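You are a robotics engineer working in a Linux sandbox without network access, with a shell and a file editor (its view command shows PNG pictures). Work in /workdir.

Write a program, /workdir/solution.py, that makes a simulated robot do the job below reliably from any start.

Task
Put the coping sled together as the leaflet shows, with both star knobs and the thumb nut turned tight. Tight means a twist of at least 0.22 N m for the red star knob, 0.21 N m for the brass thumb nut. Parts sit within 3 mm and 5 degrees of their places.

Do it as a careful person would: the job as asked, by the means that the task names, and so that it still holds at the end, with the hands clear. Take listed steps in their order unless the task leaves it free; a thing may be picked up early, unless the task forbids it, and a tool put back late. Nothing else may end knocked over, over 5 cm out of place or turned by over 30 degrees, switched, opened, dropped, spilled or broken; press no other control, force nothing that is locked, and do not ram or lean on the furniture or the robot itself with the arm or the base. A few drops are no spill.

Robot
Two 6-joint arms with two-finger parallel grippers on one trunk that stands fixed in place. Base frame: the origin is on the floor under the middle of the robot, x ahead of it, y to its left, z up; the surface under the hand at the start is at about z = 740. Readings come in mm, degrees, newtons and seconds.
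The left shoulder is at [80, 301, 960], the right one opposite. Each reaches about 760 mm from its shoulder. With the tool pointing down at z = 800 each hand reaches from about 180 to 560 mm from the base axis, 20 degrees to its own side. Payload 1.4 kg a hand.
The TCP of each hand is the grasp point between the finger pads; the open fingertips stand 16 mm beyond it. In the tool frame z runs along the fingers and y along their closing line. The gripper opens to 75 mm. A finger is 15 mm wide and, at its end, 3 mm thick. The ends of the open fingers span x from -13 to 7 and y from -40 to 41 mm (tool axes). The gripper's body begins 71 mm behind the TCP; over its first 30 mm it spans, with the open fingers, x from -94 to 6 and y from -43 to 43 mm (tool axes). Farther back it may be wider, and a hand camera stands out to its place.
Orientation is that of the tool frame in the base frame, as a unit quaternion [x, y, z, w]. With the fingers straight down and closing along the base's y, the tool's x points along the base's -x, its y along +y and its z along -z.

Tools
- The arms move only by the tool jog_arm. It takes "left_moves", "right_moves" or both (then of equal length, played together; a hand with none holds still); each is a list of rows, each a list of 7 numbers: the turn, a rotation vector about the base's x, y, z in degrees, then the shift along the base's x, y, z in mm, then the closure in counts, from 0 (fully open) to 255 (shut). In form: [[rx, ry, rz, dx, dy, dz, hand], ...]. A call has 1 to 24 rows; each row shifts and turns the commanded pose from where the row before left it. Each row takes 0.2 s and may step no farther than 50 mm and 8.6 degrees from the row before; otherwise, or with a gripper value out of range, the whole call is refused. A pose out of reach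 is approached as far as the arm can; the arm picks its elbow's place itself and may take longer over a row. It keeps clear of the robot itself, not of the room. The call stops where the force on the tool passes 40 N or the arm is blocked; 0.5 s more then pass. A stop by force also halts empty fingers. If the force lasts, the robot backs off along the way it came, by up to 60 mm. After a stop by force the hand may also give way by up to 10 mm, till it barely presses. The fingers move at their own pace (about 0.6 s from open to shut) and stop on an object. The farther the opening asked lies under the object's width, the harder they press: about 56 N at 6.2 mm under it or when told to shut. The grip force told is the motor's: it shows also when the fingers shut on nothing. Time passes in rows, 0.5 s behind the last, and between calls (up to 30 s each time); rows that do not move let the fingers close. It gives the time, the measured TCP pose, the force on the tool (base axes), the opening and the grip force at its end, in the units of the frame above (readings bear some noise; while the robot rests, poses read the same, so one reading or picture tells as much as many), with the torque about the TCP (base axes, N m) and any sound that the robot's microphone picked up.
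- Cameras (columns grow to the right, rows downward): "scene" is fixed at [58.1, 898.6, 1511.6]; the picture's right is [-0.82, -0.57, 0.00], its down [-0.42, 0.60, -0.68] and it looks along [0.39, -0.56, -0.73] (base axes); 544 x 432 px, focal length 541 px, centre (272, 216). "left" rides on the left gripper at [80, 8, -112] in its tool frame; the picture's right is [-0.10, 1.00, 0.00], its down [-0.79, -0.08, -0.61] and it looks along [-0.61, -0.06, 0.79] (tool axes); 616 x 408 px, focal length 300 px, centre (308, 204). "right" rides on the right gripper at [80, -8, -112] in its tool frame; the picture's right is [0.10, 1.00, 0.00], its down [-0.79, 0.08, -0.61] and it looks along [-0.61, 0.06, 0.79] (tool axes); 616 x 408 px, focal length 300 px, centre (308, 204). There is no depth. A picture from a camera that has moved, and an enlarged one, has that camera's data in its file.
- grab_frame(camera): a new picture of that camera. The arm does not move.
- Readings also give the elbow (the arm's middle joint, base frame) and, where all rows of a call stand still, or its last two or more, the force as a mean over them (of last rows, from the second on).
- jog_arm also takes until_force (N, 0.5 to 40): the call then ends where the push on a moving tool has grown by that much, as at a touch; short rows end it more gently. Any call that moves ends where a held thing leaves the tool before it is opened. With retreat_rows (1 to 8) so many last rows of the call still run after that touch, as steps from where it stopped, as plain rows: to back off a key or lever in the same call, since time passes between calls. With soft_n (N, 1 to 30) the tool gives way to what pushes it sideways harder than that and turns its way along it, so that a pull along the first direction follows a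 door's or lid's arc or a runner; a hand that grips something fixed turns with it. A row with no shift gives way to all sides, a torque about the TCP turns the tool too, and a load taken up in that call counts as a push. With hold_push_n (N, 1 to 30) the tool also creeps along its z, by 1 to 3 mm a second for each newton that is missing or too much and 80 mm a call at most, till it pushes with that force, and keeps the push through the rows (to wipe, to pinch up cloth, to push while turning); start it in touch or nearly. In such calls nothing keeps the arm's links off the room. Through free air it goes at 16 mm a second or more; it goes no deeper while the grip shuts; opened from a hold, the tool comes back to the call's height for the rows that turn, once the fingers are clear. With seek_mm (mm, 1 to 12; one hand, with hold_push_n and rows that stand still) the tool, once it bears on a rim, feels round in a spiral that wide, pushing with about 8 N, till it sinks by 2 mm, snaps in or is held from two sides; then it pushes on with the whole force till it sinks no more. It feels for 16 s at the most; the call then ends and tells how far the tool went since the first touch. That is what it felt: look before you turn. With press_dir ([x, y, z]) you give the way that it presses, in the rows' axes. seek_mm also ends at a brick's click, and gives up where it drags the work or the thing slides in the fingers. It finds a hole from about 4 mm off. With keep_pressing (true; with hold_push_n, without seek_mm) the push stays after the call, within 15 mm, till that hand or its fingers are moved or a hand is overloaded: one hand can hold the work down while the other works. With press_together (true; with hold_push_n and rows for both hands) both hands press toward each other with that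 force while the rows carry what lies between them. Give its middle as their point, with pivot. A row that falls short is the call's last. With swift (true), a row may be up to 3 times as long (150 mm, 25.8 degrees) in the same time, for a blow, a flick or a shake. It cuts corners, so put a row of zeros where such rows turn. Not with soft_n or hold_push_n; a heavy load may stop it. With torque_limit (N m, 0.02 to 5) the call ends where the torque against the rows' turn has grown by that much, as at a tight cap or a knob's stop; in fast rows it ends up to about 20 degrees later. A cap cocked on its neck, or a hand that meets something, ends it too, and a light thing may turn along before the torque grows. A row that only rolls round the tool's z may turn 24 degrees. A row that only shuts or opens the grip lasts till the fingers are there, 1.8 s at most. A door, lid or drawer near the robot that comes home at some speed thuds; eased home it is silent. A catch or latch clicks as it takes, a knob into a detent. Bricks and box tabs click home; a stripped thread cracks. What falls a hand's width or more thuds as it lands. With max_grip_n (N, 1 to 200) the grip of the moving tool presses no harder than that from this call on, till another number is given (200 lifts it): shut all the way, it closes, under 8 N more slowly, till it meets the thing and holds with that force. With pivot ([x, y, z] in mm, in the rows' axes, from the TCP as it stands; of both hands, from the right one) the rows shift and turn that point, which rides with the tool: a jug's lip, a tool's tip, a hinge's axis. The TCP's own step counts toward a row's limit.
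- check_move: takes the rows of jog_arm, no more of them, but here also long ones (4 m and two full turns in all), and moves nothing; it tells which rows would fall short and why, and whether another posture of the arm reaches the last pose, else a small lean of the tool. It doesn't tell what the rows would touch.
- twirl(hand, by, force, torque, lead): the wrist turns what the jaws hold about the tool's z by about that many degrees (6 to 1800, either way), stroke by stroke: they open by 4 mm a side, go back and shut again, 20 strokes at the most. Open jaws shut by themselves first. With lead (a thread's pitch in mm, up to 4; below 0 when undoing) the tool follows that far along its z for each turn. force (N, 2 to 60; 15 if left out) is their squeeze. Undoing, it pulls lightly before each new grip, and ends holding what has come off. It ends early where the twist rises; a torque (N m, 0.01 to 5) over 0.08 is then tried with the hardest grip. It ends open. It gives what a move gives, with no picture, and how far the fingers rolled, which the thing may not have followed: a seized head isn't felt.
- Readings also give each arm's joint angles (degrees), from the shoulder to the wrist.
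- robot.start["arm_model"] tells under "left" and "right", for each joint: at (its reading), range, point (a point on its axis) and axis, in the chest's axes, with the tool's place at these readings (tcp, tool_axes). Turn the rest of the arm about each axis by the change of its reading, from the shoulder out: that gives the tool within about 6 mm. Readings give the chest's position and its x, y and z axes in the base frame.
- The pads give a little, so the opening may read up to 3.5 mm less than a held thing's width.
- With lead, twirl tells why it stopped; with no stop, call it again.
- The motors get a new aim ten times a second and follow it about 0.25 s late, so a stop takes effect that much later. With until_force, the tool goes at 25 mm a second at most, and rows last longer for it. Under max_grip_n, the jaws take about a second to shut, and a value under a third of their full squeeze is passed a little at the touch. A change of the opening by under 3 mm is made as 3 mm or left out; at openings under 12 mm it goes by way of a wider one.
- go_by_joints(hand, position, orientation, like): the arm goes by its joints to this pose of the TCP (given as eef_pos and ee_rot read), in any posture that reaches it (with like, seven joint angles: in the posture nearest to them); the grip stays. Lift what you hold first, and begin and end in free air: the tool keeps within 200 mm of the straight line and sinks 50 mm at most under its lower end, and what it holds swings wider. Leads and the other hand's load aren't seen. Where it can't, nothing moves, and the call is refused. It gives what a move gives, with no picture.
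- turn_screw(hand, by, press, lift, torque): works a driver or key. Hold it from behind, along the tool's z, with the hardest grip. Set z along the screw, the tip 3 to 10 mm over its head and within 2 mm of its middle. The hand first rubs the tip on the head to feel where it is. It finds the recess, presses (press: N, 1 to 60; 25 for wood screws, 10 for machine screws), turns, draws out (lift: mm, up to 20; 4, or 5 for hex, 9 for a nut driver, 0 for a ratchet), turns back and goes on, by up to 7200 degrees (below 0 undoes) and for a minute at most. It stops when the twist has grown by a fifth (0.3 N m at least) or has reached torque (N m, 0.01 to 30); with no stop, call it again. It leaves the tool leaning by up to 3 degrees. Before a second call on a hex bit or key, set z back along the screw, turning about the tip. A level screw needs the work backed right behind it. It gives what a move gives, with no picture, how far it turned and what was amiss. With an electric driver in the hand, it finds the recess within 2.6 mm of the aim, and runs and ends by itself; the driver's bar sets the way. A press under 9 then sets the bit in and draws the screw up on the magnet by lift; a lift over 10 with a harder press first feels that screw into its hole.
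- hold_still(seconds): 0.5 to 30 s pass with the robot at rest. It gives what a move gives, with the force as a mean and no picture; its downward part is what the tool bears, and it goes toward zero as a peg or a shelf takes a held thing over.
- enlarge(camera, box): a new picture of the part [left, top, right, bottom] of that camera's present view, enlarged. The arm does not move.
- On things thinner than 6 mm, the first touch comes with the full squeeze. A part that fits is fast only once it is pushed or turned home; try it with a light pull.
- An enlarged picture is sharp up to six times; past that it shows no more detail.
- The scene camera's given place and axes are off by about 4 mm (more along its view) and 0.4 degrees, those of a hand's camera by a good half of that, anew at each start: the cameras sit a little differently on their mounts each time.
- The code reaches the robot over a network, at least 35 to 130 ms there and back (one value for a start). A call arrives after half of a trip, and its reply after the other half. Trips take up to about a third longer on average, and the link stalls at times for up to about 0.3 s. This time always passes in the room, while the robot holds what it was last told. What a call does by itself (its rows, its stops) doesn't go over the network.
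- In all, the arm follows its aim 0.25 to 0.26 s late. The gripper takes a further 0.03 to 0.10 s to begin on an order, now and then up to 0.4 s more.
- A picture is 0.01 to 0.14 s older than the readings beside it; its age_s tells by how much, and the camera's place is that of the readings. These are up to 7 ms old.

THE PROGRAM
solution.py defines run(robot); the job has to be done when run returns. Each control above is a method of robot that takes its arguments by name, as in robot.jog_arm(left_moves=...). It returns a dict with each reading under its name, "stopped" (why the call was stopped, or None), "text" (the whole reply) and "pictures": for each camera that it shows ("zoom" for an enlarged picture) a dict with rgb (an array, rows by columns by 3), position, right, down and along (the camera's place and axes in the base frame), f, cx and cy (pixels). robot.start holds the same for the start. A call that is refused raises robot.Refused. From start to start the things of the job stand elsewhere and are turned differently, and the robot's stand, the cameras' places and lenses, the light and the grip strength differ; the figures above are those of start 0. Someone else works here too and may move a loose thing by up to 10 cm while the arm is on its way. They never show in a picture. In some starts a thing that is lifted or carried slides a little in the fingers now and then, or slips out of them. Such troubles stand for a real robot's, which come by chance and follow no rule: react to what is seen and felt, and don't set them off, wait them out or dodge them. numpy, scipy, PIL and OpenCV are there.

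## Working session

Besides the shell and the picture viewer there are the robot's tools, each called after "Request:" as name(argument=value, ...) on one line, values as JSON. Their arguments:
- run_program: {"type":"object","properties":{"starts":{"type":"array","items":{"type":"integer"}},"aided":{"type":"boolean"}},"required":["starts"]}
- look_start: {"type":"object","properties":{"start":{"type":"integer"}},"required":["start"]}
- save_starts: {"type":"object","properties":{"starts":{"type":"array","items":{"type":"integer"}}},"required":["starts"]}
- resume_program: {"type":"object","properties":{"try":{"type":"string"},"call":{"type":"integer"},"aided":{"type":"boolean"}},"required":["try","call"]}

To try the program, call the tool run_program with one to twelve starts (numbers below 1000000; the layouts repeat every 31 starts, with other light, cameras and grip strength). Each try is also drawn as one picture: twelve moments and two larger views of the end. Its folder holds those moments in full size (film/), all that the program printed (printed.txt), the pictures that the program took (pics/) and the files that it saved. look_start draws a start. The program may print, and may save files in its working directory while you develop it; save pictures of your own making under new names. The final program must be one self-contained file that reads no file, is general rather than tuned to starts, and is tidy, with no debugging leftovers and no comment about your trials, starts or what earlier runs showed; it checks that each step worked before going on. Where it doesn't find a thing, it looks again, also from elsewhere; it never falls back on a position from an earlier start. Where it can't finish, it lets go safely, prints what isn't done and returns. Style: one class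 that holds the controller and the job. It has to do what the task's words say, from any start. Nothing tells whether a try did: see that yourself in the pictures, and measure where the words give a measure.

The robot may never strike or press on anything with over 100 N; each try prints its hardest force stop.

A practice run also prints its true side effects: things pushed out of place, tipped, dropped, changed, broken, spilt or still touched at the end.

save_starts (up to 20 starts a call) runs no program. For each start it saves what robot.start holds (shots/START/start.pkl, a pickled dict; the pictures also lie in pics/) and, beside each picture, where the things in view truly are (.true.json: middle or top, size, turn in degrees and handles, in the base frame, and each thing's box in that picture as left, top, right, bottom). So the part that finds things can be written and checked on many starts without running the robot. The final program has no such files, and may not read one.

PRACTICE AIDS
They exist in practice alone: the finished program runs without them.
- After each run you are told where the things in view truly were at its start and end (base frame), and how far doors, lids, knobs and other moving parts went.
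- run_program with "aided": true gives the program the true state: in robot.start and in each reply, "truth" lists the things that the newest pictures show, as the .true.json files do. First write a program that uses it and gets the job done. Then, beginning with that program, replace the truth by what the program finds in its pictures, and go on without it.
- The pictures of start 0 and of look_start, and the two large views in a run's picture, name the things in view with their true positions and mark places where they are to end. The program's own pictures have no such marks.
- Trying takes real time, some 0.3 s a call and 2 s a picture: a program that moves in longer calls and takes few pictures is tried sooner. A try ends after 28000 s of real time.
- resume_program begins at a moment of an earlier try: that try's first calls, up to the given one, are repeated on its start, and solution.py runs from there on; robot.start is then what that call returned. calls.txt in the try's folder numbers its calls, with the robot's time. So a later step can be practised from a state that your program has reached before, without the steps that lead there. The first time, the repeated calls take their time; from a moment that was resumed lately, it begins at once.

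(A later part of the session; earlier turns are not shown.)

```bash
cd /workdir && cat src/b_shape.py src/d_models.py
```

```text
# ---------------------------------------------------------------- shapes

# Edges are: the outline of a coloured body, the rim of a coloured face, the rim of a hole, the outline of bare metal.
OUTLINE, FACE, HOLE, METAL = range(4)


def ring(radius, z, count=24, centre=(0.0, 0.0)):
    a = np.arange(count) * 2 * np.pi / count
    return np.c_[centre[0] + radius * np.cos(a), centre[1] + radius * np.sin(a), np.full(count, z)]


def solid(points):
    """A convex body, as its corners and its planes."""
    points = np.asarray(points, float)
    faces = ConvexHull(points)
    return Record(points=points[faces.vertices], planes=np.unique(faces.equations.round(4), axis=0))


def moved(bodies, pose):
    """Copies of convex bodies at a pose."""
    return [Record(points=apply(pose, body.points), planes=body.planes @ inv(pose)) for body in bodies]


def piece(edges=(), rings=(), solids=()):
    """Edges: point, tangent, the two faces' normals, group. Rings: centre, radius, normal, group."""
    return Record(edges=np.array(edges, float).reshape(-1, 13), rings=np.array(rings, float).reshape(-1, 7),
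                  solids=list(solids))


def join(*pieces):
    return piece(np.vstack([p.edges for p in pieces]), np.vstack([p.rings for p in pieces]),
                 [s for p in pieces for s in p.solids])


def line(a, b, normal_1, normal_2, step):
    count = int(norm(b - a) / step + 0.3)
    return [[*(a + (b - a) * (i + 0.5) / count), *unit(b - a), *normal_1, *normal_2, OUTLINE] for i in range(count)]


def circle(centre, radius, z, normal_1, normal_2, group, count=48):
    """The two normals are given as (radial, upward)."""
    rows = []
    for c, s, _ in ring(1, 0, count):
        normals = [unit(np.array([n[0] * c, n[0] * s, n[1]])) for n in (normal_1, normal_2)]
        rows.append([centre[0] + radius * c, centre[1] + radius * s, z, -s, c, 0, *normals[0], *normals[1], group])
    return rows


def hull(points, step=2.5):
    """A convex body with flat faces."""
    points, edges = np.array(points, float), []
    faces = ConvexHull(points)
    for i, corners in enumerate(faces.simplices):
        for k, j in enumerate(faces.neighbors[i]):
            if j > i and norm(faces.equations[i] - faces.equations[j]) > 1e-3:
                edges += line(*points[np.delete(corners, k)], faces.equations[i, :3], faces.equations[j, :3], step)
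    return piece(edges, solids=[solid(points)])


def block(x, y, z, chamfer=0.0, step=2.5):
    """A box between the limits x, y and z."""
    corners = np.array([(a, b, c) for a in x for b in y for c in z], float)
    inward = np.sign(corners.mean(0) - corners) * chamfer
    return hull(np.vstack([corners + inward * (1 - axis) for axis in np.eye(3)]), step)


def lathe(profile, centre=(0.0, 0.0), group=OUTLINE, count=48, step=1.5, splits=()):
    """A round body from its (radius, z) profile, bottom to top; convex between the split indices."""
    profile = np.array(profile, float)
    slopes = np.diff(profile, axis=0)
    normals = np.vstack([[0, -1], unit(np.c_[slopes[:, 1], -slopes[:, 0]]), [0, 1]])
    edges, rings = [], []
    for i, (radius, z) in enumerate(profile):
        if normals[i, 0] * normals[i + 1, 1] - normals[i, 1] * normals[i + 1, 0] > 0:
            edges += circle(centre, radius, z, normals[i], normals[i + 1], group, count)
    for start, slope, normal in zip(profile, slopes, normals[1:]):
        n = int(norm(slope) / step)
        for radius, z in start + np.outer((np.arange(n) + 0.5) / max(n, 1), slope):
            rings.append([*centre, z, radius, *normal, group])
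    cuts = [0, *splits, len(profile) - 1]
    solids = [solid(np.vstack([ring(r, z, 16, centre) for r, z in profile[a:b + 1]])) for a, b in zip(cuts, cuts[1:])]
    return piece(edges, rings, solids)


def holes(centres, radius, z, count=24):
    return piece([row for centre in centres for row in circle(centre, radius, z, (0, 1), (-1, 0), HOLE, count)])


def star(profile, depth, lobes=5, count=100):
    """A body whose (radius, z) profile swells and shrinks by a depth from lobe to lobe."""
    profile, a = np.array(profile, float), np.arange(count) * 2 * np.pi / count
    slopes = np.diff(profile, axis=0)
    normals = np.vstack([[0, -1], unit(np.c_[slopes[:, 1], -slopes[:, 0]]), [0, 1]])
    levels = [ring(radius + depth * np.cos(lobes * a), z, count) for radius, z in profile]
    edges = []
    for points, below, above in zip(levels, normals, normals[1:]):
        along = unit(np.roll(points, -1, 0) - np.roll(points, 1, 0))
        out = np.cross(along, (0, 0, 1))
        edges.append(np.c_[points, along, out * below[0] + (0, 0, below[1]), out * above[0] + (0, 0, above[1]),
                           np.full(count, OUTLINE)])
    axis = [(0, 0, profile[0, 1]), (0, 0, profile[-1, 1])]
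    span = np.arange(-count // lobes // 2, count // lobes // 2 + 1, 2)
    return piece(np.vstack(edges), solids=[solid(np.vstack([axis] + [level[span + k] for level in levels]))
                                           for k in range(0, count, count // lobes)])


def skin(bodies, step=4.0):
    """Points spread over the faces of convex bodies."""
    points = []
    for body in bodies:
        for a, b, c in body.points[ConvexHull(body.points).simplices]:
            n = int(max(norm(b - a), norm(c - a), norm(c - b)) / step) + 1
            i, j = np.triu_indices(n + 1)
            points.append(a + np.outer(i, b - c) / n + np.outer(j, c - a) / n)
    points = np.vstack(points)
    return points[np.unique((points / step).round(), axis=0, return_index=True)[1]]


def distance(points, bodies, limit=40.0):
    """How near some points come to convex bodies, up to a limit; negative inside them."""
    for body in bodies:
        near = points[((points > body.points.min(0) - limit) & (points < body.points.max(0) + limit)).all(1)]
        if len(near):
            limit = min(limit, (near @ body.planes[:, :3].T + body.planes[:, 3]).max(1).min())
    return limit


# ---------------------------------------------------------------- the hand and the things of the job

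# Limits of log(red / green), log(green / blue) and log(brightest), all relative to the table's wood.
COLOURS = {
    "wood": ((-0.05, 0.06), (-0.07, 0.09), (-0.9, 0.6)),
    "green": ((-2, -0.22), (-0.3, 0.3), (-2.2, 0.1)),
    "dark": ((-0.35, 0.12), (-0.75, 0.02), (-4, -0.62)),
    "shade": ((-2, 0.1), (-0.7, 0.4), (-4, -0.85)),
    "white": ((-0.2, -0.04), (-0.35, -0.1), (-0.6, 1)),
    "cherry": ((0.27, 0.55), (0.02, 0.36), (-1.4, 0.4)),
    "orange": ((0.35, 1.5), (0.33, 3), (-1.4, 0.7)),
    "warm": ((0.16, 1.5), (-0.25, 3), (-2, 0.7)),
    "red": ((0.5, 3), (-0.45, 0.2), (-2, 0.3)),
    "blue": ((-3, -0.28), (-3, -0.42), (-2.2, 0.5)),
    "walnut": ((0.1, 0.38), (-0.17, 0.22), (-2.2, -0.55)),
    "brass": ((-0.02, 0.38), (0.28, 3), (-1.8, 0.8)),
    "steel": ((-0.25, -0.04), (-0.42, -0.12), (-1.4, 0.6)),
}


def finger(side):
    """A finger's two blades, with its inner face at y = 0."""
    tip = [(x, y, 15) for x in (6, -6.3) for y in (0, 2.7)]
    waist = [(x, y, -11) for x in (6, -26) for y in (0, 7.25)]
    root = [(x, y, z) for x, z in ((6, -51), (6, -67), (-57, -49), (-57, -67)) for y in (2.5, 23.8)]
    return np.array(tip + waist) * (1, side, 1), np.array(waist + root) * (1, side, 1)


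OPEN_FINGERS = join(*[hull(blade + (0, side * 37.5, 0), 1.5) for side in (1, -1) for blade in finger(side)])
FINGERS = {side: [solid(blade) for blade in finger(side)]
           + block((-94, -57), sorted((0, side * 22)), (-67, -47)).solids for side in (1, -1)}
HOUSING = block((-94, 8), (-48, 48), (-101, -57)).solids
WRIST = block((-82, -6), (-38, 38), (-205, -100)).solids + block((-10, 106), (-26, 26), (-144, -104)).solids


def hand_solids(opening):
    return HOUSING + [body for side in (1, -1) for body in moved(FINGERS[side], shift(0, side * opening / 2))]


def stud(x, y, top):
    tip = lathe([(4, top - 16), (4, top - 1.9), (3.05, top)], (x, y), METAL, 16, 2.2)
    return join(piece(tip.edges[np.abs(tip.edges[:, 2] - top + 2) < 1], tip.rings), holes([(x, y)], 3.05, top, 16),
                piece(solids=lathe([(4, 12), (4, top - 2), (3, top)], (x, y)).solids))


def pin(x, y):
    tip = lathe([(3, 12), (3, PIN_TOP - 1.2), (1.85, PIN_TOP)], (x, y), METAL, 12, 99)
    return join(piece(tip.edges[tip.edges[:, 2] == PIN_TOP], solids=tip.solids), holes([(x, y)], 3, PIN_TOP - 1.2, 12))


STUDS = {"A": (-95, -12, 74.8), "B": (0, -12, 74.8), "C": (78, -20, 95.2)}
PINS, PIN_TOP = [(-95, -50), (-95, 26), (0, -50), (0, 26), (-60, 60), (60, 60)], 24.0
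LETTERING = np.array([[(x, y, 12) for x in np.arange(40, 112, 1.5)] for y in (-66, -64, -62, -60)])
BASE = join(block((-125, 125), (-75, 75), (0, 12), step=4), *[stud(*s) for s in STUDS.values()], *[pin(*p) for p in PINS])
BASE_SKIN = skin(BASE.solids)
PEG_HEIGHT = 17.0
BOARD_SKIN = skin(join(block((-55, 55), (-22, 22), (0, 10)),
                       *[lathe([(8, 10), (8, PEG_HEIGHT - 1)], (x, 0)) for x in (-30, 30)]).solids)
LEAFLET_SKIN = skin([solid([(x, y, z) for x in (-210, 210) for y, z in ((0, 0), (130, 266), (193, 0))])], 12)


def kind(name, colour, shape, period, width, tips, pinch, place=0.0, lead=0.0, rim=None):
    """A sort of part, which looks the same after a turn by period (0: by any turn).

    It is that wide between the fingers. They close along its y on y = place, lead mm short of its middle,
    with their tips and the middle of their touch at those heights. Rim is its colour seen at a slant.
    """
    extent = np.ptp(np.vstack([body.points for body in shape.solids]), axis=0)
    return Record(name=name, colour=colour, rim=rim or colour, shape=shape, period=period, width=width, tips=tips,
                  pinch=pinch, place=place, lead=lead, skin=skin(shape.solids), height=extent[2],
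                  radius=norm(extent) / 2, area=np.sort(extent)[1:].prod())


GUARD = kind("chip guard", "orange", join(
    block((-85, 85), (-10.65, 14.15), (0, 5.7)), block((-85, 85), (8.6, 14.15), (0, 41.8)),
    holes([(-60, 0), (60, 0)], 3.55, 5.7)), 360, 6, 20, 31, place=11.4, lead=20, rim="warm")
FENCE = kind("fence block", "cherry", join(
    block((-54, 54), (-13, 13), (0, 18), 0.35), holes([(0, 0)], 4.6, 18), holes([(-38, 0), (38, 0)], 3.5, 18)),
    180, 26, 3, 11, rim="warm")
SPACER = kind("spacer", "dark", join(
    lathe([(9.5, 0), (10, 0.5), (10, 13.5), (9.5, 14)]), holes([(0, 0)], 4.55, 14)), 0, 20, 2.5, 8)
BAR = kind("clamp bar", "blue", join(
    block((-66, 66), (-15, 15), (0, 10), 0.25), holes([(-47.5, 0), (47.5, 0)], 4.7, 10)), 180, 30, 2, 6)
WASHER = kind("washer", "steel", join(
    lathe([(13.5, 0), (14, 0.5), (14, 4.5), (13.5, 5)], group=METAL), holes([(0, 0)], 4.5, 5),
    piece(circle((0, 0), 13.8, 4.8, (0, 1), (1, 0), FACE))), 0, 28, 0.5, 3)
KNOB = kind("star knob", "red", join(
    star([(16.4, 10.6), (17.7, 12.3), (17.7, 21.3), (16.4, 23)], 2.5), lathe([(9.6, 0), (9.6, 10.6)])), 72, 37.5, 10, 17)
GRIP = kind("walnut grip", "walnut", join(
    lathe([(17.8, 0), (17.8, 5.1), (13.5, 12.4), (16.4, 30), (16.45, 57.8), (12.6, 70)], splits=(2,)),
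    holes([(0, 0)], 4.55, 70)), 0, 33, 33, 45)
NUT = kind("thumb nut", "brass", join(
    lathe([(14.3, 6.3), (14.3, 13.9), (13.4, 15.4)]), lathe([(8.9, 0), (8.9, 6.3)]), holes([(0, 0)], 4.3, 15.4)),
    0, 28.6, 4.5, 10.5)
KINDS = (GUARD, FENCE, SPACER, BAR, WASHER, KNOB, GRIP, NUT)

# The leaflet's order: each part's kind and its seat on the base.
STEPS = [(GUARD, shift(0, 60, 12)),
         *[(FENCE, shift(x, -12, 12) @ turn("z", 90)) for x in (-95, 0)],
         *[(SPACER, shift(x, -12, 30)) for x in (-95, 0)],
         (BAR, shift(-47.5, -12, 44)),
         *[(WASHER, shift(x, -12, 54)) for x in (-95, 0)],
         *[(KNOB, shift(x, -12, 59)) for x in (-95, 0)],
         (GRIP, shift(78, -20, 12)),
         (NUT, shift(78, -20, 82))]
```

```bash
cd /workdir && cat src/c_vis.py
```

```text
# ---------------------------------------------------------------- pictures

CELL = 5.0
GRID = np.stack(np.meshgrid(np.arange(130, 950, CELL), np.arange(-620, 820, CELL), [TABLE], indexing="ij"), -1)[:, :, 0]


def read_picture(picture):
    axes = np.array([picture["right"], picture["down"], picture["along"]], float).T
    pose = shift(picture["position"])
    pose[:3, :3] = Rotation.from_matrix(axes).as_matrix()
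    image = np.asarray(picture["rgb"], np.float32)
    return Record(image=image, pose=pose, f=picture["f"], centre=np.array([picture["cx"], picture["cy"]]),
                  size=np.array(image.shape[1::-1]))


def project(view, points):
    """Pixels of points given in the camera's frame."""
    return points[..., :2] / np.maximum(points[..., 2:], 1.0) * view.f + view.centre


def on_plane(view, camera, pixels, height):
    """Where the rays through pixels meet a level plane above the table; far away if they do not."""
    rays = np.c_[(pixels - view.centre) / view.f, np.ones(len(pixels))] @ camera[:3, :3].T
    return camera[:3, 3] + rays * (TABLE + height - camera[2, 3]) / np.minimum(rays[:, 2:], -1e-3)


def in_frame(view, pixels, margin=0.0):
    return ((pixels > margin) & (pixels < view.size - margin)).all(-1)


def sample(image, pixels):
    """Bilinear values at a two-dimensional array of pixels."""
    return cv2.remap(image, (pixels - 0.5).astype(np.float32), None, cv2.INTER_LINEAR,
                     borderMode=cv2.BORDER_REPLICATE)


def hidden(points, eye, solids, grow):
    """Which points lie behind one of the solids, as seen from the eye."""
    result = np.zeros(len(points), bool)
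    for body in solids:
        normals, offsets = body.planes[:, :3], body.planes[:, 3] - grow
        start = normals @ eye + offsets
        rate = (points - eye) @ normals.T
        with np.errstate(divide="ignore", invalid="ignore"):
            cross = -start / rate
        enter = np.where(rate < 0, cross, 0).max(1)
        leave = np.where(rate > 0, cross, 1).min(1).clip(max=1)
        result |= enter < leave
    return result


def contour(shape, pose, blockers=()):
    """Visible edge points of a shape, with outward normals and groups; pose and blockers in the camera's frame."""
    eye = inv(pose)[:3, 3]
    e = shape.edges
    ray = eye - e[:, :3]
    front_1, front_2 = (ray * e[:, 6:9]).sum(1) > 0, (ray * e[:, 9:12]).sum(1) > 0
    is_rim = np.isin(e[:, 12], (FACE, HOLE))
    keep = np.where(is_rim, front_1, front_1 != front_2)
    e, normal = e[keep], unit(np.cross(e[keep, 3:6], ray[keep]))
    outward = e[:, 9:12] + e[:, 6:9] * ~is_rim[keep, None]
    normal *= np.where((normal * outward).sum(1) < 0, -1, 1)[:, None]
    points, normals, groups = [e[:, :3]], [normal], [e[:, 12]]
    r = shape.rings
    towards = eye[:2] - r[:, :2]
    cosine = (r[:, 3] * r[:, 4] + (r[:, 2] - eye[2]) * r[:, 5]) / (r[:, 4] * norm(towards, axis=1) + 1e-9)
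    r, towards, cosine = (a[np.abs(cosine) < 1] for a in (r, towards, cosine))
    for sign in (1, -1):
        a = np.arctan2(towards[:, 1], towards[:, 0]) + sign * np.arccos(cosine)
        radial = np.c_[np.cos(a), np.sin(a)]
        points.append(np.c_[r[:, :2] + r[:, 3:4] * radial, r[:, 2]])
        normals.append(np.c_[r[:, 4:5] * radial, r[:, 5]])
        groups.append(r[:, 6])
    points, normals, groups = np.vstack(points), np.vstack(normals), np.concatenate(groups).astype(int)
    beside = points + 0.3 * normals * (groups != HOLE)[:, None]
    keep = ~hidden(beside + (beside - eye) * (groups == OUTLINE)[:, None], eye, shape.solids, -0.1)
    keep[keep] = ~hidden(apply(pose, points[keep]), np.zeros(3), blockers, 1.5)
    return points[keep], normals[keep], groups[keep]


def wood_colour(views):
    """The table's colour in one camera's views."""
    rgb = np.vstack([view.image[::4, ::4].reshape(-1, 3) for view in views]) + 1
    warm, yellow = rgb[:, 0] / rgb[:, 1], rgb[:, 1] / rgb[:, 2]
    bright = rgb[:, 1] > 0.6 * np.percentile(rgb[:, 1], 90)
    return np.median(rgb[bright & (warm > 0.97) & (warm < 1.35) & (yellow > 1.12) & (yellow < 1.55)], axis=0)


def colour_mask(names, rgb):
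    """Which colours, given as shares of the table's colour, belong to one of some classes."""
    logs = np.log(rgb + 0.04)
    features = (logs[..., 0] - logs[..., 1], logs[..., 1] - logs[..., 2], logs.max(-1))
    return np.any([np.all([(f > low) & (f < high) for f, (low, high) in zip(features, COLOURS[name])], axis=0)
                   for name in names.split()], axis=0)


def find_edges(view, pixels, outward, reach, colour, outline):
    """Along each normal: the offset of the likeliest edge, and how far to trust it."""
    step = max(0.5, reach / 12)
    offsets = np.arange(-int(reach / step) - 5, int(reach / step) + 6) * step
    image = cv2.GaussianBlur(view.image, (0, 0), max(0.6, 0.8 * step))
    across = pixels[:, None] + offsets[None, :, None] * outward[:, None]
    sideways = outward[:, None, ::-1] * (1.2, -1.2)
    profile = sum(sample(image, across + k * sideways) for k in (-1, 0, 1)) / 3
    slope = norm(profile[:, 2:] - profile[:, :-2], axis=2) / (2 * step)
    low, middle, high = slope[:, 3:-5], slope[:, 4:-4], slope[:, 5:-3]
    inside = colour_mask(colour, profile)
    fitting = np.where(outline[:, None], 0.12 + 0.44 * (inside[:, :-10] | inside[:, 2:-8]) * (2.0 - inside[:, 10:]), 1)
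    trust = np.minimum(middle * max(step, 1) / (0.02 + 0.05 * profile[:, 5:-5].mean(2)), 1) * fitting
    score = trust * middle ** 0.5 * ((middle >= low) & (middle >= high)) * np.exp(-(offsets[5:-5] / reach) ** 2)
    best = np.arange(len(pixels)), score.argmax(1)
    peak = 0.5 * (low[best] - high[best]) / np.minimum(low[best] - 2 * middle[best] + high[best], -1e-6)
    return offsets[5:-5][best[1]] + step * peak.clip(-1, 1), trust[best] * (score[best] > 0)


def fit(shape, colour, views, prior, spread, blockers=(), reach=6.0, start=None):
    """Fits a shape's edges to views from one camera place, with a Gaussian prior on its pose in that camera.

    Gives the pose, its covariance, the share of the outline that agrees with it and the number of those points.
    """
    pose, firmness = prior if start is None else start, inv(spread)
    information, agreeing, total = firmness, 0, 0
    for reach in [*np.geomspace(reach, 1.0, int(np.log(reach) / 0.45) + 2), 0.8]:
        points, normals, groups = contour(shape, pose, blockers)
        matches = []
        for view in views:
            seen = apply(pose, points)
            pixels = project(view, seen)
            keep = in_frame(view, pixels, 3) & (seen[:, 2] > 20) & ((groups <= FACE) | (reach < 2.5))
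            if keep.any():
                scale = view.f / np.median(seen[keep, 2])
                outward = unit((normals[keep] @ pose[:3, :3].T)[:, :2])
                outline = groups[keep] <= FACE
                offset, trust = find_edges(view, pixels[keep], outward, max(2.0, reach * scale), colour, outline)
                edge = (pixels[keep] + offset[:, None] * outward - view.centre) / view.f
                planes = np.c_[outward, -(outward * edge).sum(1)]
                noise = np.full(len(trust), np.hypot(0.35 / scale, reach / 7))
                matches.append(np.c_[points[keep], unit(planes), trust, noise, outline])
        if not matches:
            break
        points, planes, (trust, noise, outline) = (m := np.vstack(matches))[:, :3], m[:, 3:6], m[:, 6:].T
        for _ in range(3):
            miss = (apply(pose, points) * planes).sum(1)
            local = planes @ pose[:3, :3]
            rates = np.c_[np.radians(np.cross(points, local)), local]
            weight = trust / (1 + (miss / noise) ** 2 / 2) / (2 * noise) ** 2
            information = rates.T * weight @ rates + firmness
            pull = rates.T @ (weight * miss) + firmness @ to_vector(inv(prior) @ pose)
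            pose = pose @ from_vector(-np.linalg.solve(information, pull))
        agreeing, total = ((np.abs(miss) < 2.5 * noise) & (trust > 0.45) & (outline > 0)).sum(), outline.sum()
    return Record(pose=pose, spread=inv(information), share=agreeing / max(total, 1), count=agreeing)


def silhouette(view, bodies, grow=0):
    """The pixels that convex bodies cover, each given by its corners in the camera's frame."""
    mask = np.zeros(view.size[::-1], np.uint8)
    for points in bodies:
        points = points[points[:, 2] > 5]
        if len(points) > 2:
            corners = cv2.convexHull(((project(view, points).clip(-4000, 4000) - 0.5) * 8).astype(np.int32))
            cv2.fillConvexPoly(mask, corners, 1, shift=3)
    return cv2.dilate(mask, np.ones((2 * grow + 1,) * 2, np.uint8)) > 0


def plan_view(view, camera, mask, height):
    """A mask's values over the grid of the table, at a height; 0 where the view does not show the cell."""
    seen = apply(inv(camera), GRID + (0, 0, height))
    pixels = project(view, seen)
    values = sample(np.where(view.hand, 0, mask).astype(np.float32), pixels)
    return values * (in_frame(view, pixels) & (seen[..., 2] > 20))


def match_base(view, camera):
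    """The score and the pose of the best green rectangle of the base's size that has wood around it."""
    green = colour_mask("green", view.image)
    inner = plan_view(view, camera, 2.0 * green - 1, 10)
    outer = plan_view(view, camera, 1.0 * colour_mask("wood", view.image) - green, 10)
    cells = np.mgrid[-36:37, -36:37].transpose(1, 2, 0) * CELL
    best = (-1, None)
    for yaw in range(0, 180, 5):
        beyond = (np.abs(cells @ turn("z", yaw)[:2, :2]) - (125, 75)).max(2)
        inside, around = (beyond < 0).astype(np.float32), ((beyond >= 0) & (beyond < 22)).astype(np.float32)
        score = np.sqrt(cv2.filter2D(inner, -1, inside / inside.sum(), borderType=0).clip(0)
                        * cv2.filter2D(outer, -1, around / around.sum(), borderType=0).clip(0))
        i, j = np.unravel_index(score.argmax(), score.shape)
        if score[i, j] > best[0]:
            best = score[i, j], on_table(*GRID[i, j, :2], yaw)
    return best


def cropped(view, corner, size, scale):
    return Record(f=view.f * scale, centre=(view.centre - corner) * scale, size=np.ceil(size * scale).astype(int))


def match_blobs(view, camera, kind, rests):
    """Poses, each a turn of one of the resting poses, in which a kind of part would fill a patch of its colour."""
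    mask = cv2.morphologyEx((colour_mask(kind.colour, view.image) & ~view.hand).astype(np.uint8), cv2.MORPH_CLOSE,
                            np.ones((3, 3)))
    mask = cv2.morphologyEx(mask, cv2.MORPH_OPEN, np.ones((3, 3)))
    count, labels, boxes, centres = cv2.connectedComponentsWithStats(mask)
    matches = []
    for i in np.flatnonzero(boxes[1:, 4] > 40) + 1:
        point = on_plane(view, camera, centres[i:i + 1], kind.height / 2)[0]
        per_mm = view.f / apply(inv(camera), point)[2]
        if not 0.1 < boxes[i, 4] / per_mm ** 2 / kind.area < 2.2:
            continue
        corner = boxes[i, :2] + boxes[i, 2:4] / 2 - kind.radius * 1.7 * per_mm
        scale = 70 / (kind.radius * 3.4 * per_mm)
        crop = cropped(view, corner, np.full(2, 70 / scale), scale)
        pixels = np.dstack(np.meshgrid(*[np.arange(n) + 0.5 for n in crop.size]))
        source = pixels / scale + corner
        shown = in_frame(view, source) & (sample(view.hand.astype(np.float32), source) == 0)
        blob = (sample((labels == i).astype(np.float32), source) > 0.5) & shown
        best = (0.45, None)
        for rest, period in rests:
            for yaw in np.arange(0, period or 1, 9):
                pose = on_table(*point[:2], yaw) @ rest
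                for _ in range(3):
                    cover = silhouette(crop, [apply(inv(camera) @ pose, body.points) for body in kind.shape.solids])
                    seen = cover & shown
                    if not (seen & blob).any():
                        break
                    overlap = (seen & blob).sum() / (seen | blob).sum() * min(1, 1.6 * seen.sum() / cover.sum())
                    best = max(best, (overlap, pose), key=lambda match: match[0])
                    ends = on_plane(crop, camera, np.array([pixels[seen].mean(0), pixels[blob].mean(0)]), kind.height / 2)
                    pose = shift(ends[1] - ends[0]) @ pose
        if best[1] is not None:
            matches.append(best)
    return matches
```

```bash
cd /workdir && cat src/m_motion.py
```

```text
class SledBuilder:
    """The controller of both arms and the job that they do."""

    def __init__(self, robot):
        self.robot = robot
        self.arms = {}
        for i, (hand, side) in enumerate(SIDE.items()):
            lens = read_picture(robot.start["pictures"][hand])
            mount = inv(tool_reading(robot.start, hand)) @ lens.pose
            self.arms[hand] = Record(
                name=hand, root=shift(60, side * 300, 960), lens=lens, told_mount=mount, mount=mount, wood=None,
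                closure=0, held=None, parked=False, way=np.zeros(6), friction=np.c_[np.zeros(6), FRICTION],
                doubt=np.tile(np.eye(2) * 0.09, (6, 1, 1)), errors=3 + len(ERROR_MEAN) * i + np.arange(len(ERROR_MEAN)))
        self.base, self.parts, self.fixtures = False, [], {}
        self.read(robot.start)
        self.state = np.r_[np.zeros(3), ERROR_MEAN, ERROR_MEAN]
        self.covariance = np.diag(np.r_[60, 60, 10, ERROR_SPREAD, ERROR_SPREAD] ** 2)
        for arm in self.arms.values():
            self.trust_start(arm)

    # ------------------------------------------------------------ readings and their errors

    def read(self, reply):
        for hand, arm in self.arms.items():
            j, s = reply[hand + "_joint angles"], SIDE[hand]
            arm.q = refine(arm.root, [-s * j[0], j[1], j[3], j[4], s * (j[5] - 90), s * j[6]], tool_reading(reply, hand))
            arm.width = reply[hand + "_width"]
            arm.force = np.array(reply[hand + "_contact_force"])
        return reply

    def correction(self, arm, q, way, state=None):
        """What the links' true angles have beyond the motors' readings: offset, play and sag."""
        errors = (self.state if state is None else state)[arm.errors]
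        load = weight_on_joints(q)
        return errors[:6] - errors[6:12] * way + np.array([0, errors[12] * load[0], 0, errors[13] * load[1], 0, 0])

    def root(self, arm, state=None):
        errors = (self.state if state is None else state)[arm.errors]
        return arm.root @ from_vector(np.r_[errors[14:16], 0, errors[16:]])

    def true_pose(self, arm, q, way, state=None):
        return forward(self.root(arm, state), q + self.correction(arm, q, way, state))

    def angles(self, arm):
        return arm.q + self.correction(arm, arm.q, arm.way)

    def tool(self, arm):
        return self.true_pose(arm, arm.q, arm.way)

    def rates(self, arm, function):
        """How a function of the state changes with the base's pose and with an arm's errors."""
        here = function(self.state)
        rates = np.zeros((len(here), len(self.state)))
        for i in (0, 1, 2, *arm.errors):
            rates[:, i] = (function(self.state + 0.01 * np.eye(len(self.state))[i]) - here) / 0.01
        return rates

    def update(self, rates, surprise, spread, left):
        """Corrects the state by a measurement that had that spread beforehand and has that much left."""
        gain = self.covariance @ rates.T @ inv(spread)
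        self.state = self.state + gain @ surprise
        self.covariance = self.covariance - gain @ (spread - left) @ gain.T

    def trust_start(self, arm):
        """In its start posture an arm's grasp point is close to where it is read."""
        def miss(state):
            return gap(forward(arm.root, arm.q), self.true_pose(arm, arm.q, arm.way, state))[3:]

        rates = self.rates(arm, miss)
        self.update(rates, -miss(self.state), rates @ self.covariance @ rates.T + np.eye(3) * 2 ** 2, 0)

    def solve(self, arm, pose):
        """True joint angles for a tool pose, or None where the motors cannot get there."""
        angles = inverse(self.root(arm), pose)
        return angles if angles is not None and self.room_in_joints(arm, angles) > 0 else None

    def room_in_joints(self, arm, angles):
        q = angles - self.state[arm.errors[:6]]
        return np.minimum(q - JOINT_LOW, JOINT_HIGH - q).min()

    # ------------------------------------------------------------ motion

    def take_over(self, arm):
        """Makes the robot's commanded pose a known one: the pose that is read."""
        pose, q, s = forward(arm.root, arm.q), arm.q, SIDE[arm.name]
        arm.command = q.copy()
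        self.read(self.robot.go_by_joints(
            hand=arm.name, position=pose[:3, 3].tolist(),
            orientation=Rotation.from_matrix(pose[:3, :3]).as_quat().tolist(),
            like=[float(a) for a in (-s * q[0], q[1], 0, q[2], q[3], 90 + s * q[4], s * q[5])]))

    def play(self, arm, commands, hold=0, **options):
        """Sends joint commands as rows; tells whether they all ran."""
        rows, scale = [], 3 if options.get("swift") else 1
        for command in commands:
            start = arm.command
            step = gap(forward(arm.root, start), forward(arm.root, command))
            count = int(max(norm(step[:3]) / 8.2, norm(step[3:]) / 47) / scale) + 1
            poses = [forward(arm.root, q) for q in np.linspace(start, command, count + 1)]
            rows += [[*map(float, gap(a, b)), arm.closure] for a, b in zip(poses, poses[1:])]
            arm.command = command
        rows += [[0.0] * 6 + [arm.closure]] * hold
        for i in range(0, len(rows), 24):
            reply = self.read(self.robot.jog_arm(**{arm.name + "_moves": rows[i:i + 24]}, **options))
            if reply["stopped"] or "out of reach" in reply["text"]:
                self.take_over(arm)
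                return False
        return True

    def drive(self, arm, path, pace=1.0, hold=1, free=True, **options):
        """Follows true joint angles, each motor led by as much as its friction takes."""
        before, here = arm.q, self.angles(arm)
        commands, command, travel = [], arm.command, np.zeros(6)
        for angles in timed(arm.root, [here, *path], pace):
            moving = np.abs(angles - here) > 0.04
            way = np.where(moving, np.sign(angles - here), arm.way)
            travel = np.where(way == arm.way, travel, 0) + np.abs(angles - here) * moving
            arm.way, here = way, np.where(moving, angles, here)
            led = here - self.correction(arm, here, way) + arm.friction[:, 0] + arm.friction[:, 1] * way
            command = np.where(moving, led, command).clip(JOINT_LOW - LEAD_ROOM, JOINT_HIGH + LEAD_ROOM)
            commands.append(command)
        done = self.play(arm, commands, hold, **options)
        self.age_calibration(arm, np.abs(arm.q - before))
        if done and free:
            self.learn_friction(arm, np.abs(arm.q - before), travel)
        return done

    def learn_friction(self, arm, moved, travel):
        """Updates each joint's bias and friction from how far it rests behind its command."""
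        for j in np.flatnonzero(travel > 0):
            doubt = arm.doubt[j] + np.eye(2) * (0.04 ** 2 + min(moved[j] * 0.01, 0.15) ** 2)
            h = np.array([1, arm.way[j]])
            gain = doubt @ h / (h @ doubt @ h + 0.06 ** 2)
            arm.friction[j] += gain * np.clip(arm.command[j] - arm.q[j] - h @ arm.friction[j], -0.7, 0.7)
            arm.friction[j] = arm.friction[j].clip((-1.5, 0.15), (1.5, 3.0))
            arm.doubt[j] = doubt - np.outer(gain, h @ doubt)

    def age_calibration(self, arm, moved):
        offsets = arm.errors[:6]
        self.covariance[offsets, offsets] += np.minimum(0.02 + 0.003 * moved, 0.08) ** 2

    def fingers(self, arm, opening, force=200):
        """Opens to that many mm, or shuts with at most that force."""
        arm.closure = int(np.clip(255 * (1 - opening / 75), 0, 255))
        self.play(arm, [], hold=1 if opening else 2, max_grip_n=force)
```

```bash
cd /workdir && cat src/n_sight.py src/o_plan.py
```

```text
    # ------------------------------------------------------------ sight

    def look(self, arm, at=None, margin=8.0):
        """A picture from a hand's camera, enlarged round some points in that camera's frame if they are given."""
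        if at is None:
            picture = self.robot.grab_frame(camera=arm.name)["pictures"][arm.name]
        else:
            lens = arm.lens
            pixels = project(lens, at).clip(0, lens.size)
            need = np.ptp(pixels, axis=0) + 2 * margin * lens.f / at[:, 2].mean()
            size = lens.size * np.clip((need / lens.size).max(), 0.2, 1)
            corner = ((pixels.min(0) + pixels.max(0) - size) / 2).clip(0, lens.size - size)
            box = [int(edge) for edge in (*corner, *(corner + size))]
            picture = self.robot.enlarge(camera=arm.name, box=box)["pictures"]["zoom"]
        view = read_picture(picture)
        arm.q = refine(arm.root, arm.q, view.pose @ inv(arm.told_mount), 0.3)
        view.arm, view.q, view.way, view.opening = arm, arm.q, arm.way, arm.width
        return view if arm.wood is None else self.develop(view)

    def develop(self, view):
        """Scales a view's colours by the table's and marks what the hand hides."""
        view.image = view.image / view.arm.wood
        view.fingers = moved(hand_solids(view.opening), inv(view.arm.mount))
        view.hand = silhouette(view, [body.points for body in view.fingers], int(view.f / 90))
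        return view

    def camera(self, view, state=None):
        return self.true_pose(view.arm, view.q, view.way, state) @ view.arm.mount

    def expect(self, view, pose=None):
        """A pose (or the base's) in a view's camera, how the state moves it there, and its covariance."""
        def seen(state):
            return inv(self.camera(view, state)) @ (on_table(*state[:3]) if pose is None else pose)

        expected = seen(self.state)
        rates = self.rates(view.arm, lambda state: to_vector(inv(expected) @ seen(state)))
        joints = rates[:, view.arm.errors[:6]]
        return expected, rates, (rates @ self.covariance @ rates.T + joints @ joints.T * 0.1 ** 2
                                 + np.diag([0.2, 0.2, 0.2, 0.7, 0.7, 0.7]) ** 2)

    def blockers(self, view, but=None):
        """The solids of the hand and of the parts, in a view's camera."""
        to_camera, bodies = inv(self.camera(view)), list(view.fingers)
        for part in self.parts:
            if part is not but and (part is view.arm.held or part.pose is not None):
                pose = part.in_camera if part is view.arm.held else to_camera @ self.place_of(part)
                bodies += moved(part.kind.shape.solids, pose)
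        return bodies

    def place_of(self, part):
        return self.base_pose() @ part.seat if part.mounted else part.pose

    def base_pose(self):
        return on_table(*self.state[:3])

    def measure_base(self, views, start=None):
        """Fits the base and corrects the state by it; gives its pose by this camera, or None."""
        expected, rates, spread = self.expect(views[0])
        reach = 12.0 if start is not None else np.clip(3 * np.sqrt(np.trace(spread[3:, 3:])), 4, 15)
        found = fit(BASE, "green shade", views, expected, spread, self.blockers(views[0]), reach, start)
        if found.share < 0.6 or found.count < 25:
            return None
        self.update(rates, to_vector(inv(expected) @ found.pose), spread, found.spread)
        return self.camera(views[0]) @ found.pose

    def calibrate_mount(self, arm, view):
        """Finds where the camera sits from how the open fingers look."""
        found = fit(OPEN_FINGERS, "dark", [view], inv(arm.told_mount), np.diag([0.1, 0.1, 0.1, 3, 3, 3]) ** 2, (), 6)
        if found.share > 0.7:
            arm.mount = inv(found.pose)
        return found.share > 0.7

    def find_base(self, views):
        """Finds the base in survey views, and with it the errors of both arms."""
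        matches = sorted(((*match_base(view, self.camera(view)), view) for view in views), key=lambda m: -m[0])
        matches = [(inv(self.camera(view)) @ pose, view) for score, pose, view in matches if score > 0.3]
        if not matches:
            return False
        pose = self.camera(matches[0][1]) @ matches[0][0]
        self.state[:3] = *pose[:2, 3], yaw_of(pose)
        self.forget_base(60, 10)
        used, covariance = [], self.covariance
        for start, view in matches:
            expected, _, spread = self.expect(view)
            start = start @ turn("z", 180 * (abs(yaw_of(inv(expected) @ start)) > 90))
            known = np.trace(spread[3:, 3:]) < 25
            if known or norm(gap(expected, start)[3:]) < 130:
                if self.measure_base([view], None if known else start) is not None:
                    used.append(view)
        if self.lettering(used, 180) > self.lettering(used, 0):
            self.state[2] += 180
        for _ in range(1):
            self.covariance = covariance
            used = [view for view in used if self.measure_base([view]) is not None]
        return all(any(view.arm is arm for view in used) for arm in self.arms.values())

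    def forget_base(self, shifted, turned):
        self.covariance[:3], self.covariance[:, :3] = 0, 0
        self.covariance[:3, :3] = np.diag([shifted, shifted, turned]) ** 2

    def lettering(self, views, yaw):
        """How patchy the base looks where its name is printed, were it turned by that yaw."""
        values = []
        for view in views:
            pixels = project(view, apply(inv(self.camera(view)) @ self.base_pose() @ turn("z", yaw), LETTERING))
            shown = in_frame(view, pixels) & (sample(view.hand.astype(np.float32), pixels) == 0)
            steps = np.abs(np.diff(np.log(sample(view.image, pixels)[..., 0] + 0.04), axis=1))
            values += list(steps[shown[:, 1:] & shown[:, :-1]])
        return np.mean(values) if values else 0.0

    # ------------------------------------------------------------ room to move

    def obstacles(self, but=()):
        """Points on everything that stands on the table."""
        clouds = [apply(self.base_pose(), BASE_SKIN)] if self.base else []
        clouds += [apply(pose, points) for pose, points in self.fixtures.values()]
        clouds += [apply(self.place_of(part), part.kind.skin) for part in self.parts
                   if part.pose is not None and not any(part is other for other in but)]
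        return np.vstack(clouds + [np.zeros((0, 3))])

    def clearance(self, arm, angles, opening, points, load=()):
        """How far the arm, and a load given as solids in the tool's frame, stay from some points."""
        frames = joint_frames(self.root(arm), angles)
        local = apply(inv(frames[-1]), points)
        room = distance(local[(np.abs(local - (0, 0, -70)) < 190).all(1)], [*hand_solids(opening), *WRIST, *load])
        tall = points[points[:, 2] > TABLE + 60]
        for a, b in ((frames[2][:3, 3], frames[3][:3, 3]), (frames[3][:3, 3], frames[4][:3, 3])):
            share = np.clip((tall - a) @ (b - a) / ((b - a) @ (b - a)), 0, 1)
            room = min(room, norm(tall - a - np.outer(share, b - a), axis=1).min(initial=200) - 55)
        lowest = min(apply(frames[-1], body.points)[:, 2].min() for body in HOUSING + WRIST)
        return min(room, lowest - TABLE)

    def load_of(self, arm):
        return moved(arm.held.kind.shape.solids, arm.mount @ arm.held.in_camera) if arm.held else []

    def upright(self, arm, angles, rise):
        """Joint angles along a straight rise of the tool; None where the arm cannot follow it."""
        pose = forward(self.root(arm), angles)
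        path = [inverse(self.root(arm), shift(0, 0, dz) @ pose) for dz in np.linspace(0, rise, int(abs(rise) / 12) + 2)]
        return None if any(q is None or self.room_in_joints(arm, q) < -2 for q in path) else path

    def route(self, arm, goal):
        """The lowest way to some joint angles, up, across and down, that keeps clear of everything."""
        here, points, load = self.angles(arm), self.obstacles(), self.load_of(arm)
        heights = [forward(self.root(arm), q)[2, 3] for q in (here, goal)]
        best = (-np.inf, None)
        for level in (0, *np.arange(TABLE + 70, TABLE + 271, 25)):
            up, down = (self.upright(arm, q, max(level - z, 0)) for q, z in zip((here, goal), heights))
            if up is None or down is None or 0 < level < min(heights):
                continue
            across = np.linspace(up[-1], down[-1], int(np.abs(down[-1] - up[-1]).max() / 2.5) + 2)
            room = 18.0
            for q in across:
                lowest = min(apply(forward(self.root(arm), q), body.points)[:, 2].min() for body in FINGERS[1] + load)
                room = min(room, lowest - TABLE, self.clearance(arm, q, arm.width, points, load))
                if room <= best[0]:
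                    break
            if room > best[0]:
                best = room, up[1:] * int(level > heights[0]) + down[::-1][:len(down) if level > heights[1] else 1]
            if room >= 18:
                break
        return best[1] if best[0] > 4 else None

    def travel(self, arm, goal):
        """Goes to some joint angles, once the other arm is out of the way."""
        for other in self.arms.values():
            if other is not arm and not other.parked:
                self.park(other)
        arm.parked = False
        return self.follow(arm, goal)

    def follow(self, arm, goal):
        for _ in range(3):
            path = self.route(arm, goal)
            if path is not None and self.drive(arm, path):
                return True
            self.rise(arm, 30)
        return False

    def rise(self, arm, height, pace=0.5):
        path = self.upright(arm, self.angles(arm), height)
        return path is not None and self.drive(arm, path[1:], pace, free=False)

    def park(self, arm):
        side = SIDE[arm.name]
        arm.parked = self.follow(arm, inverse(self.root(arm), tool_pose([250, side * 480, 980], side * 40)))
```

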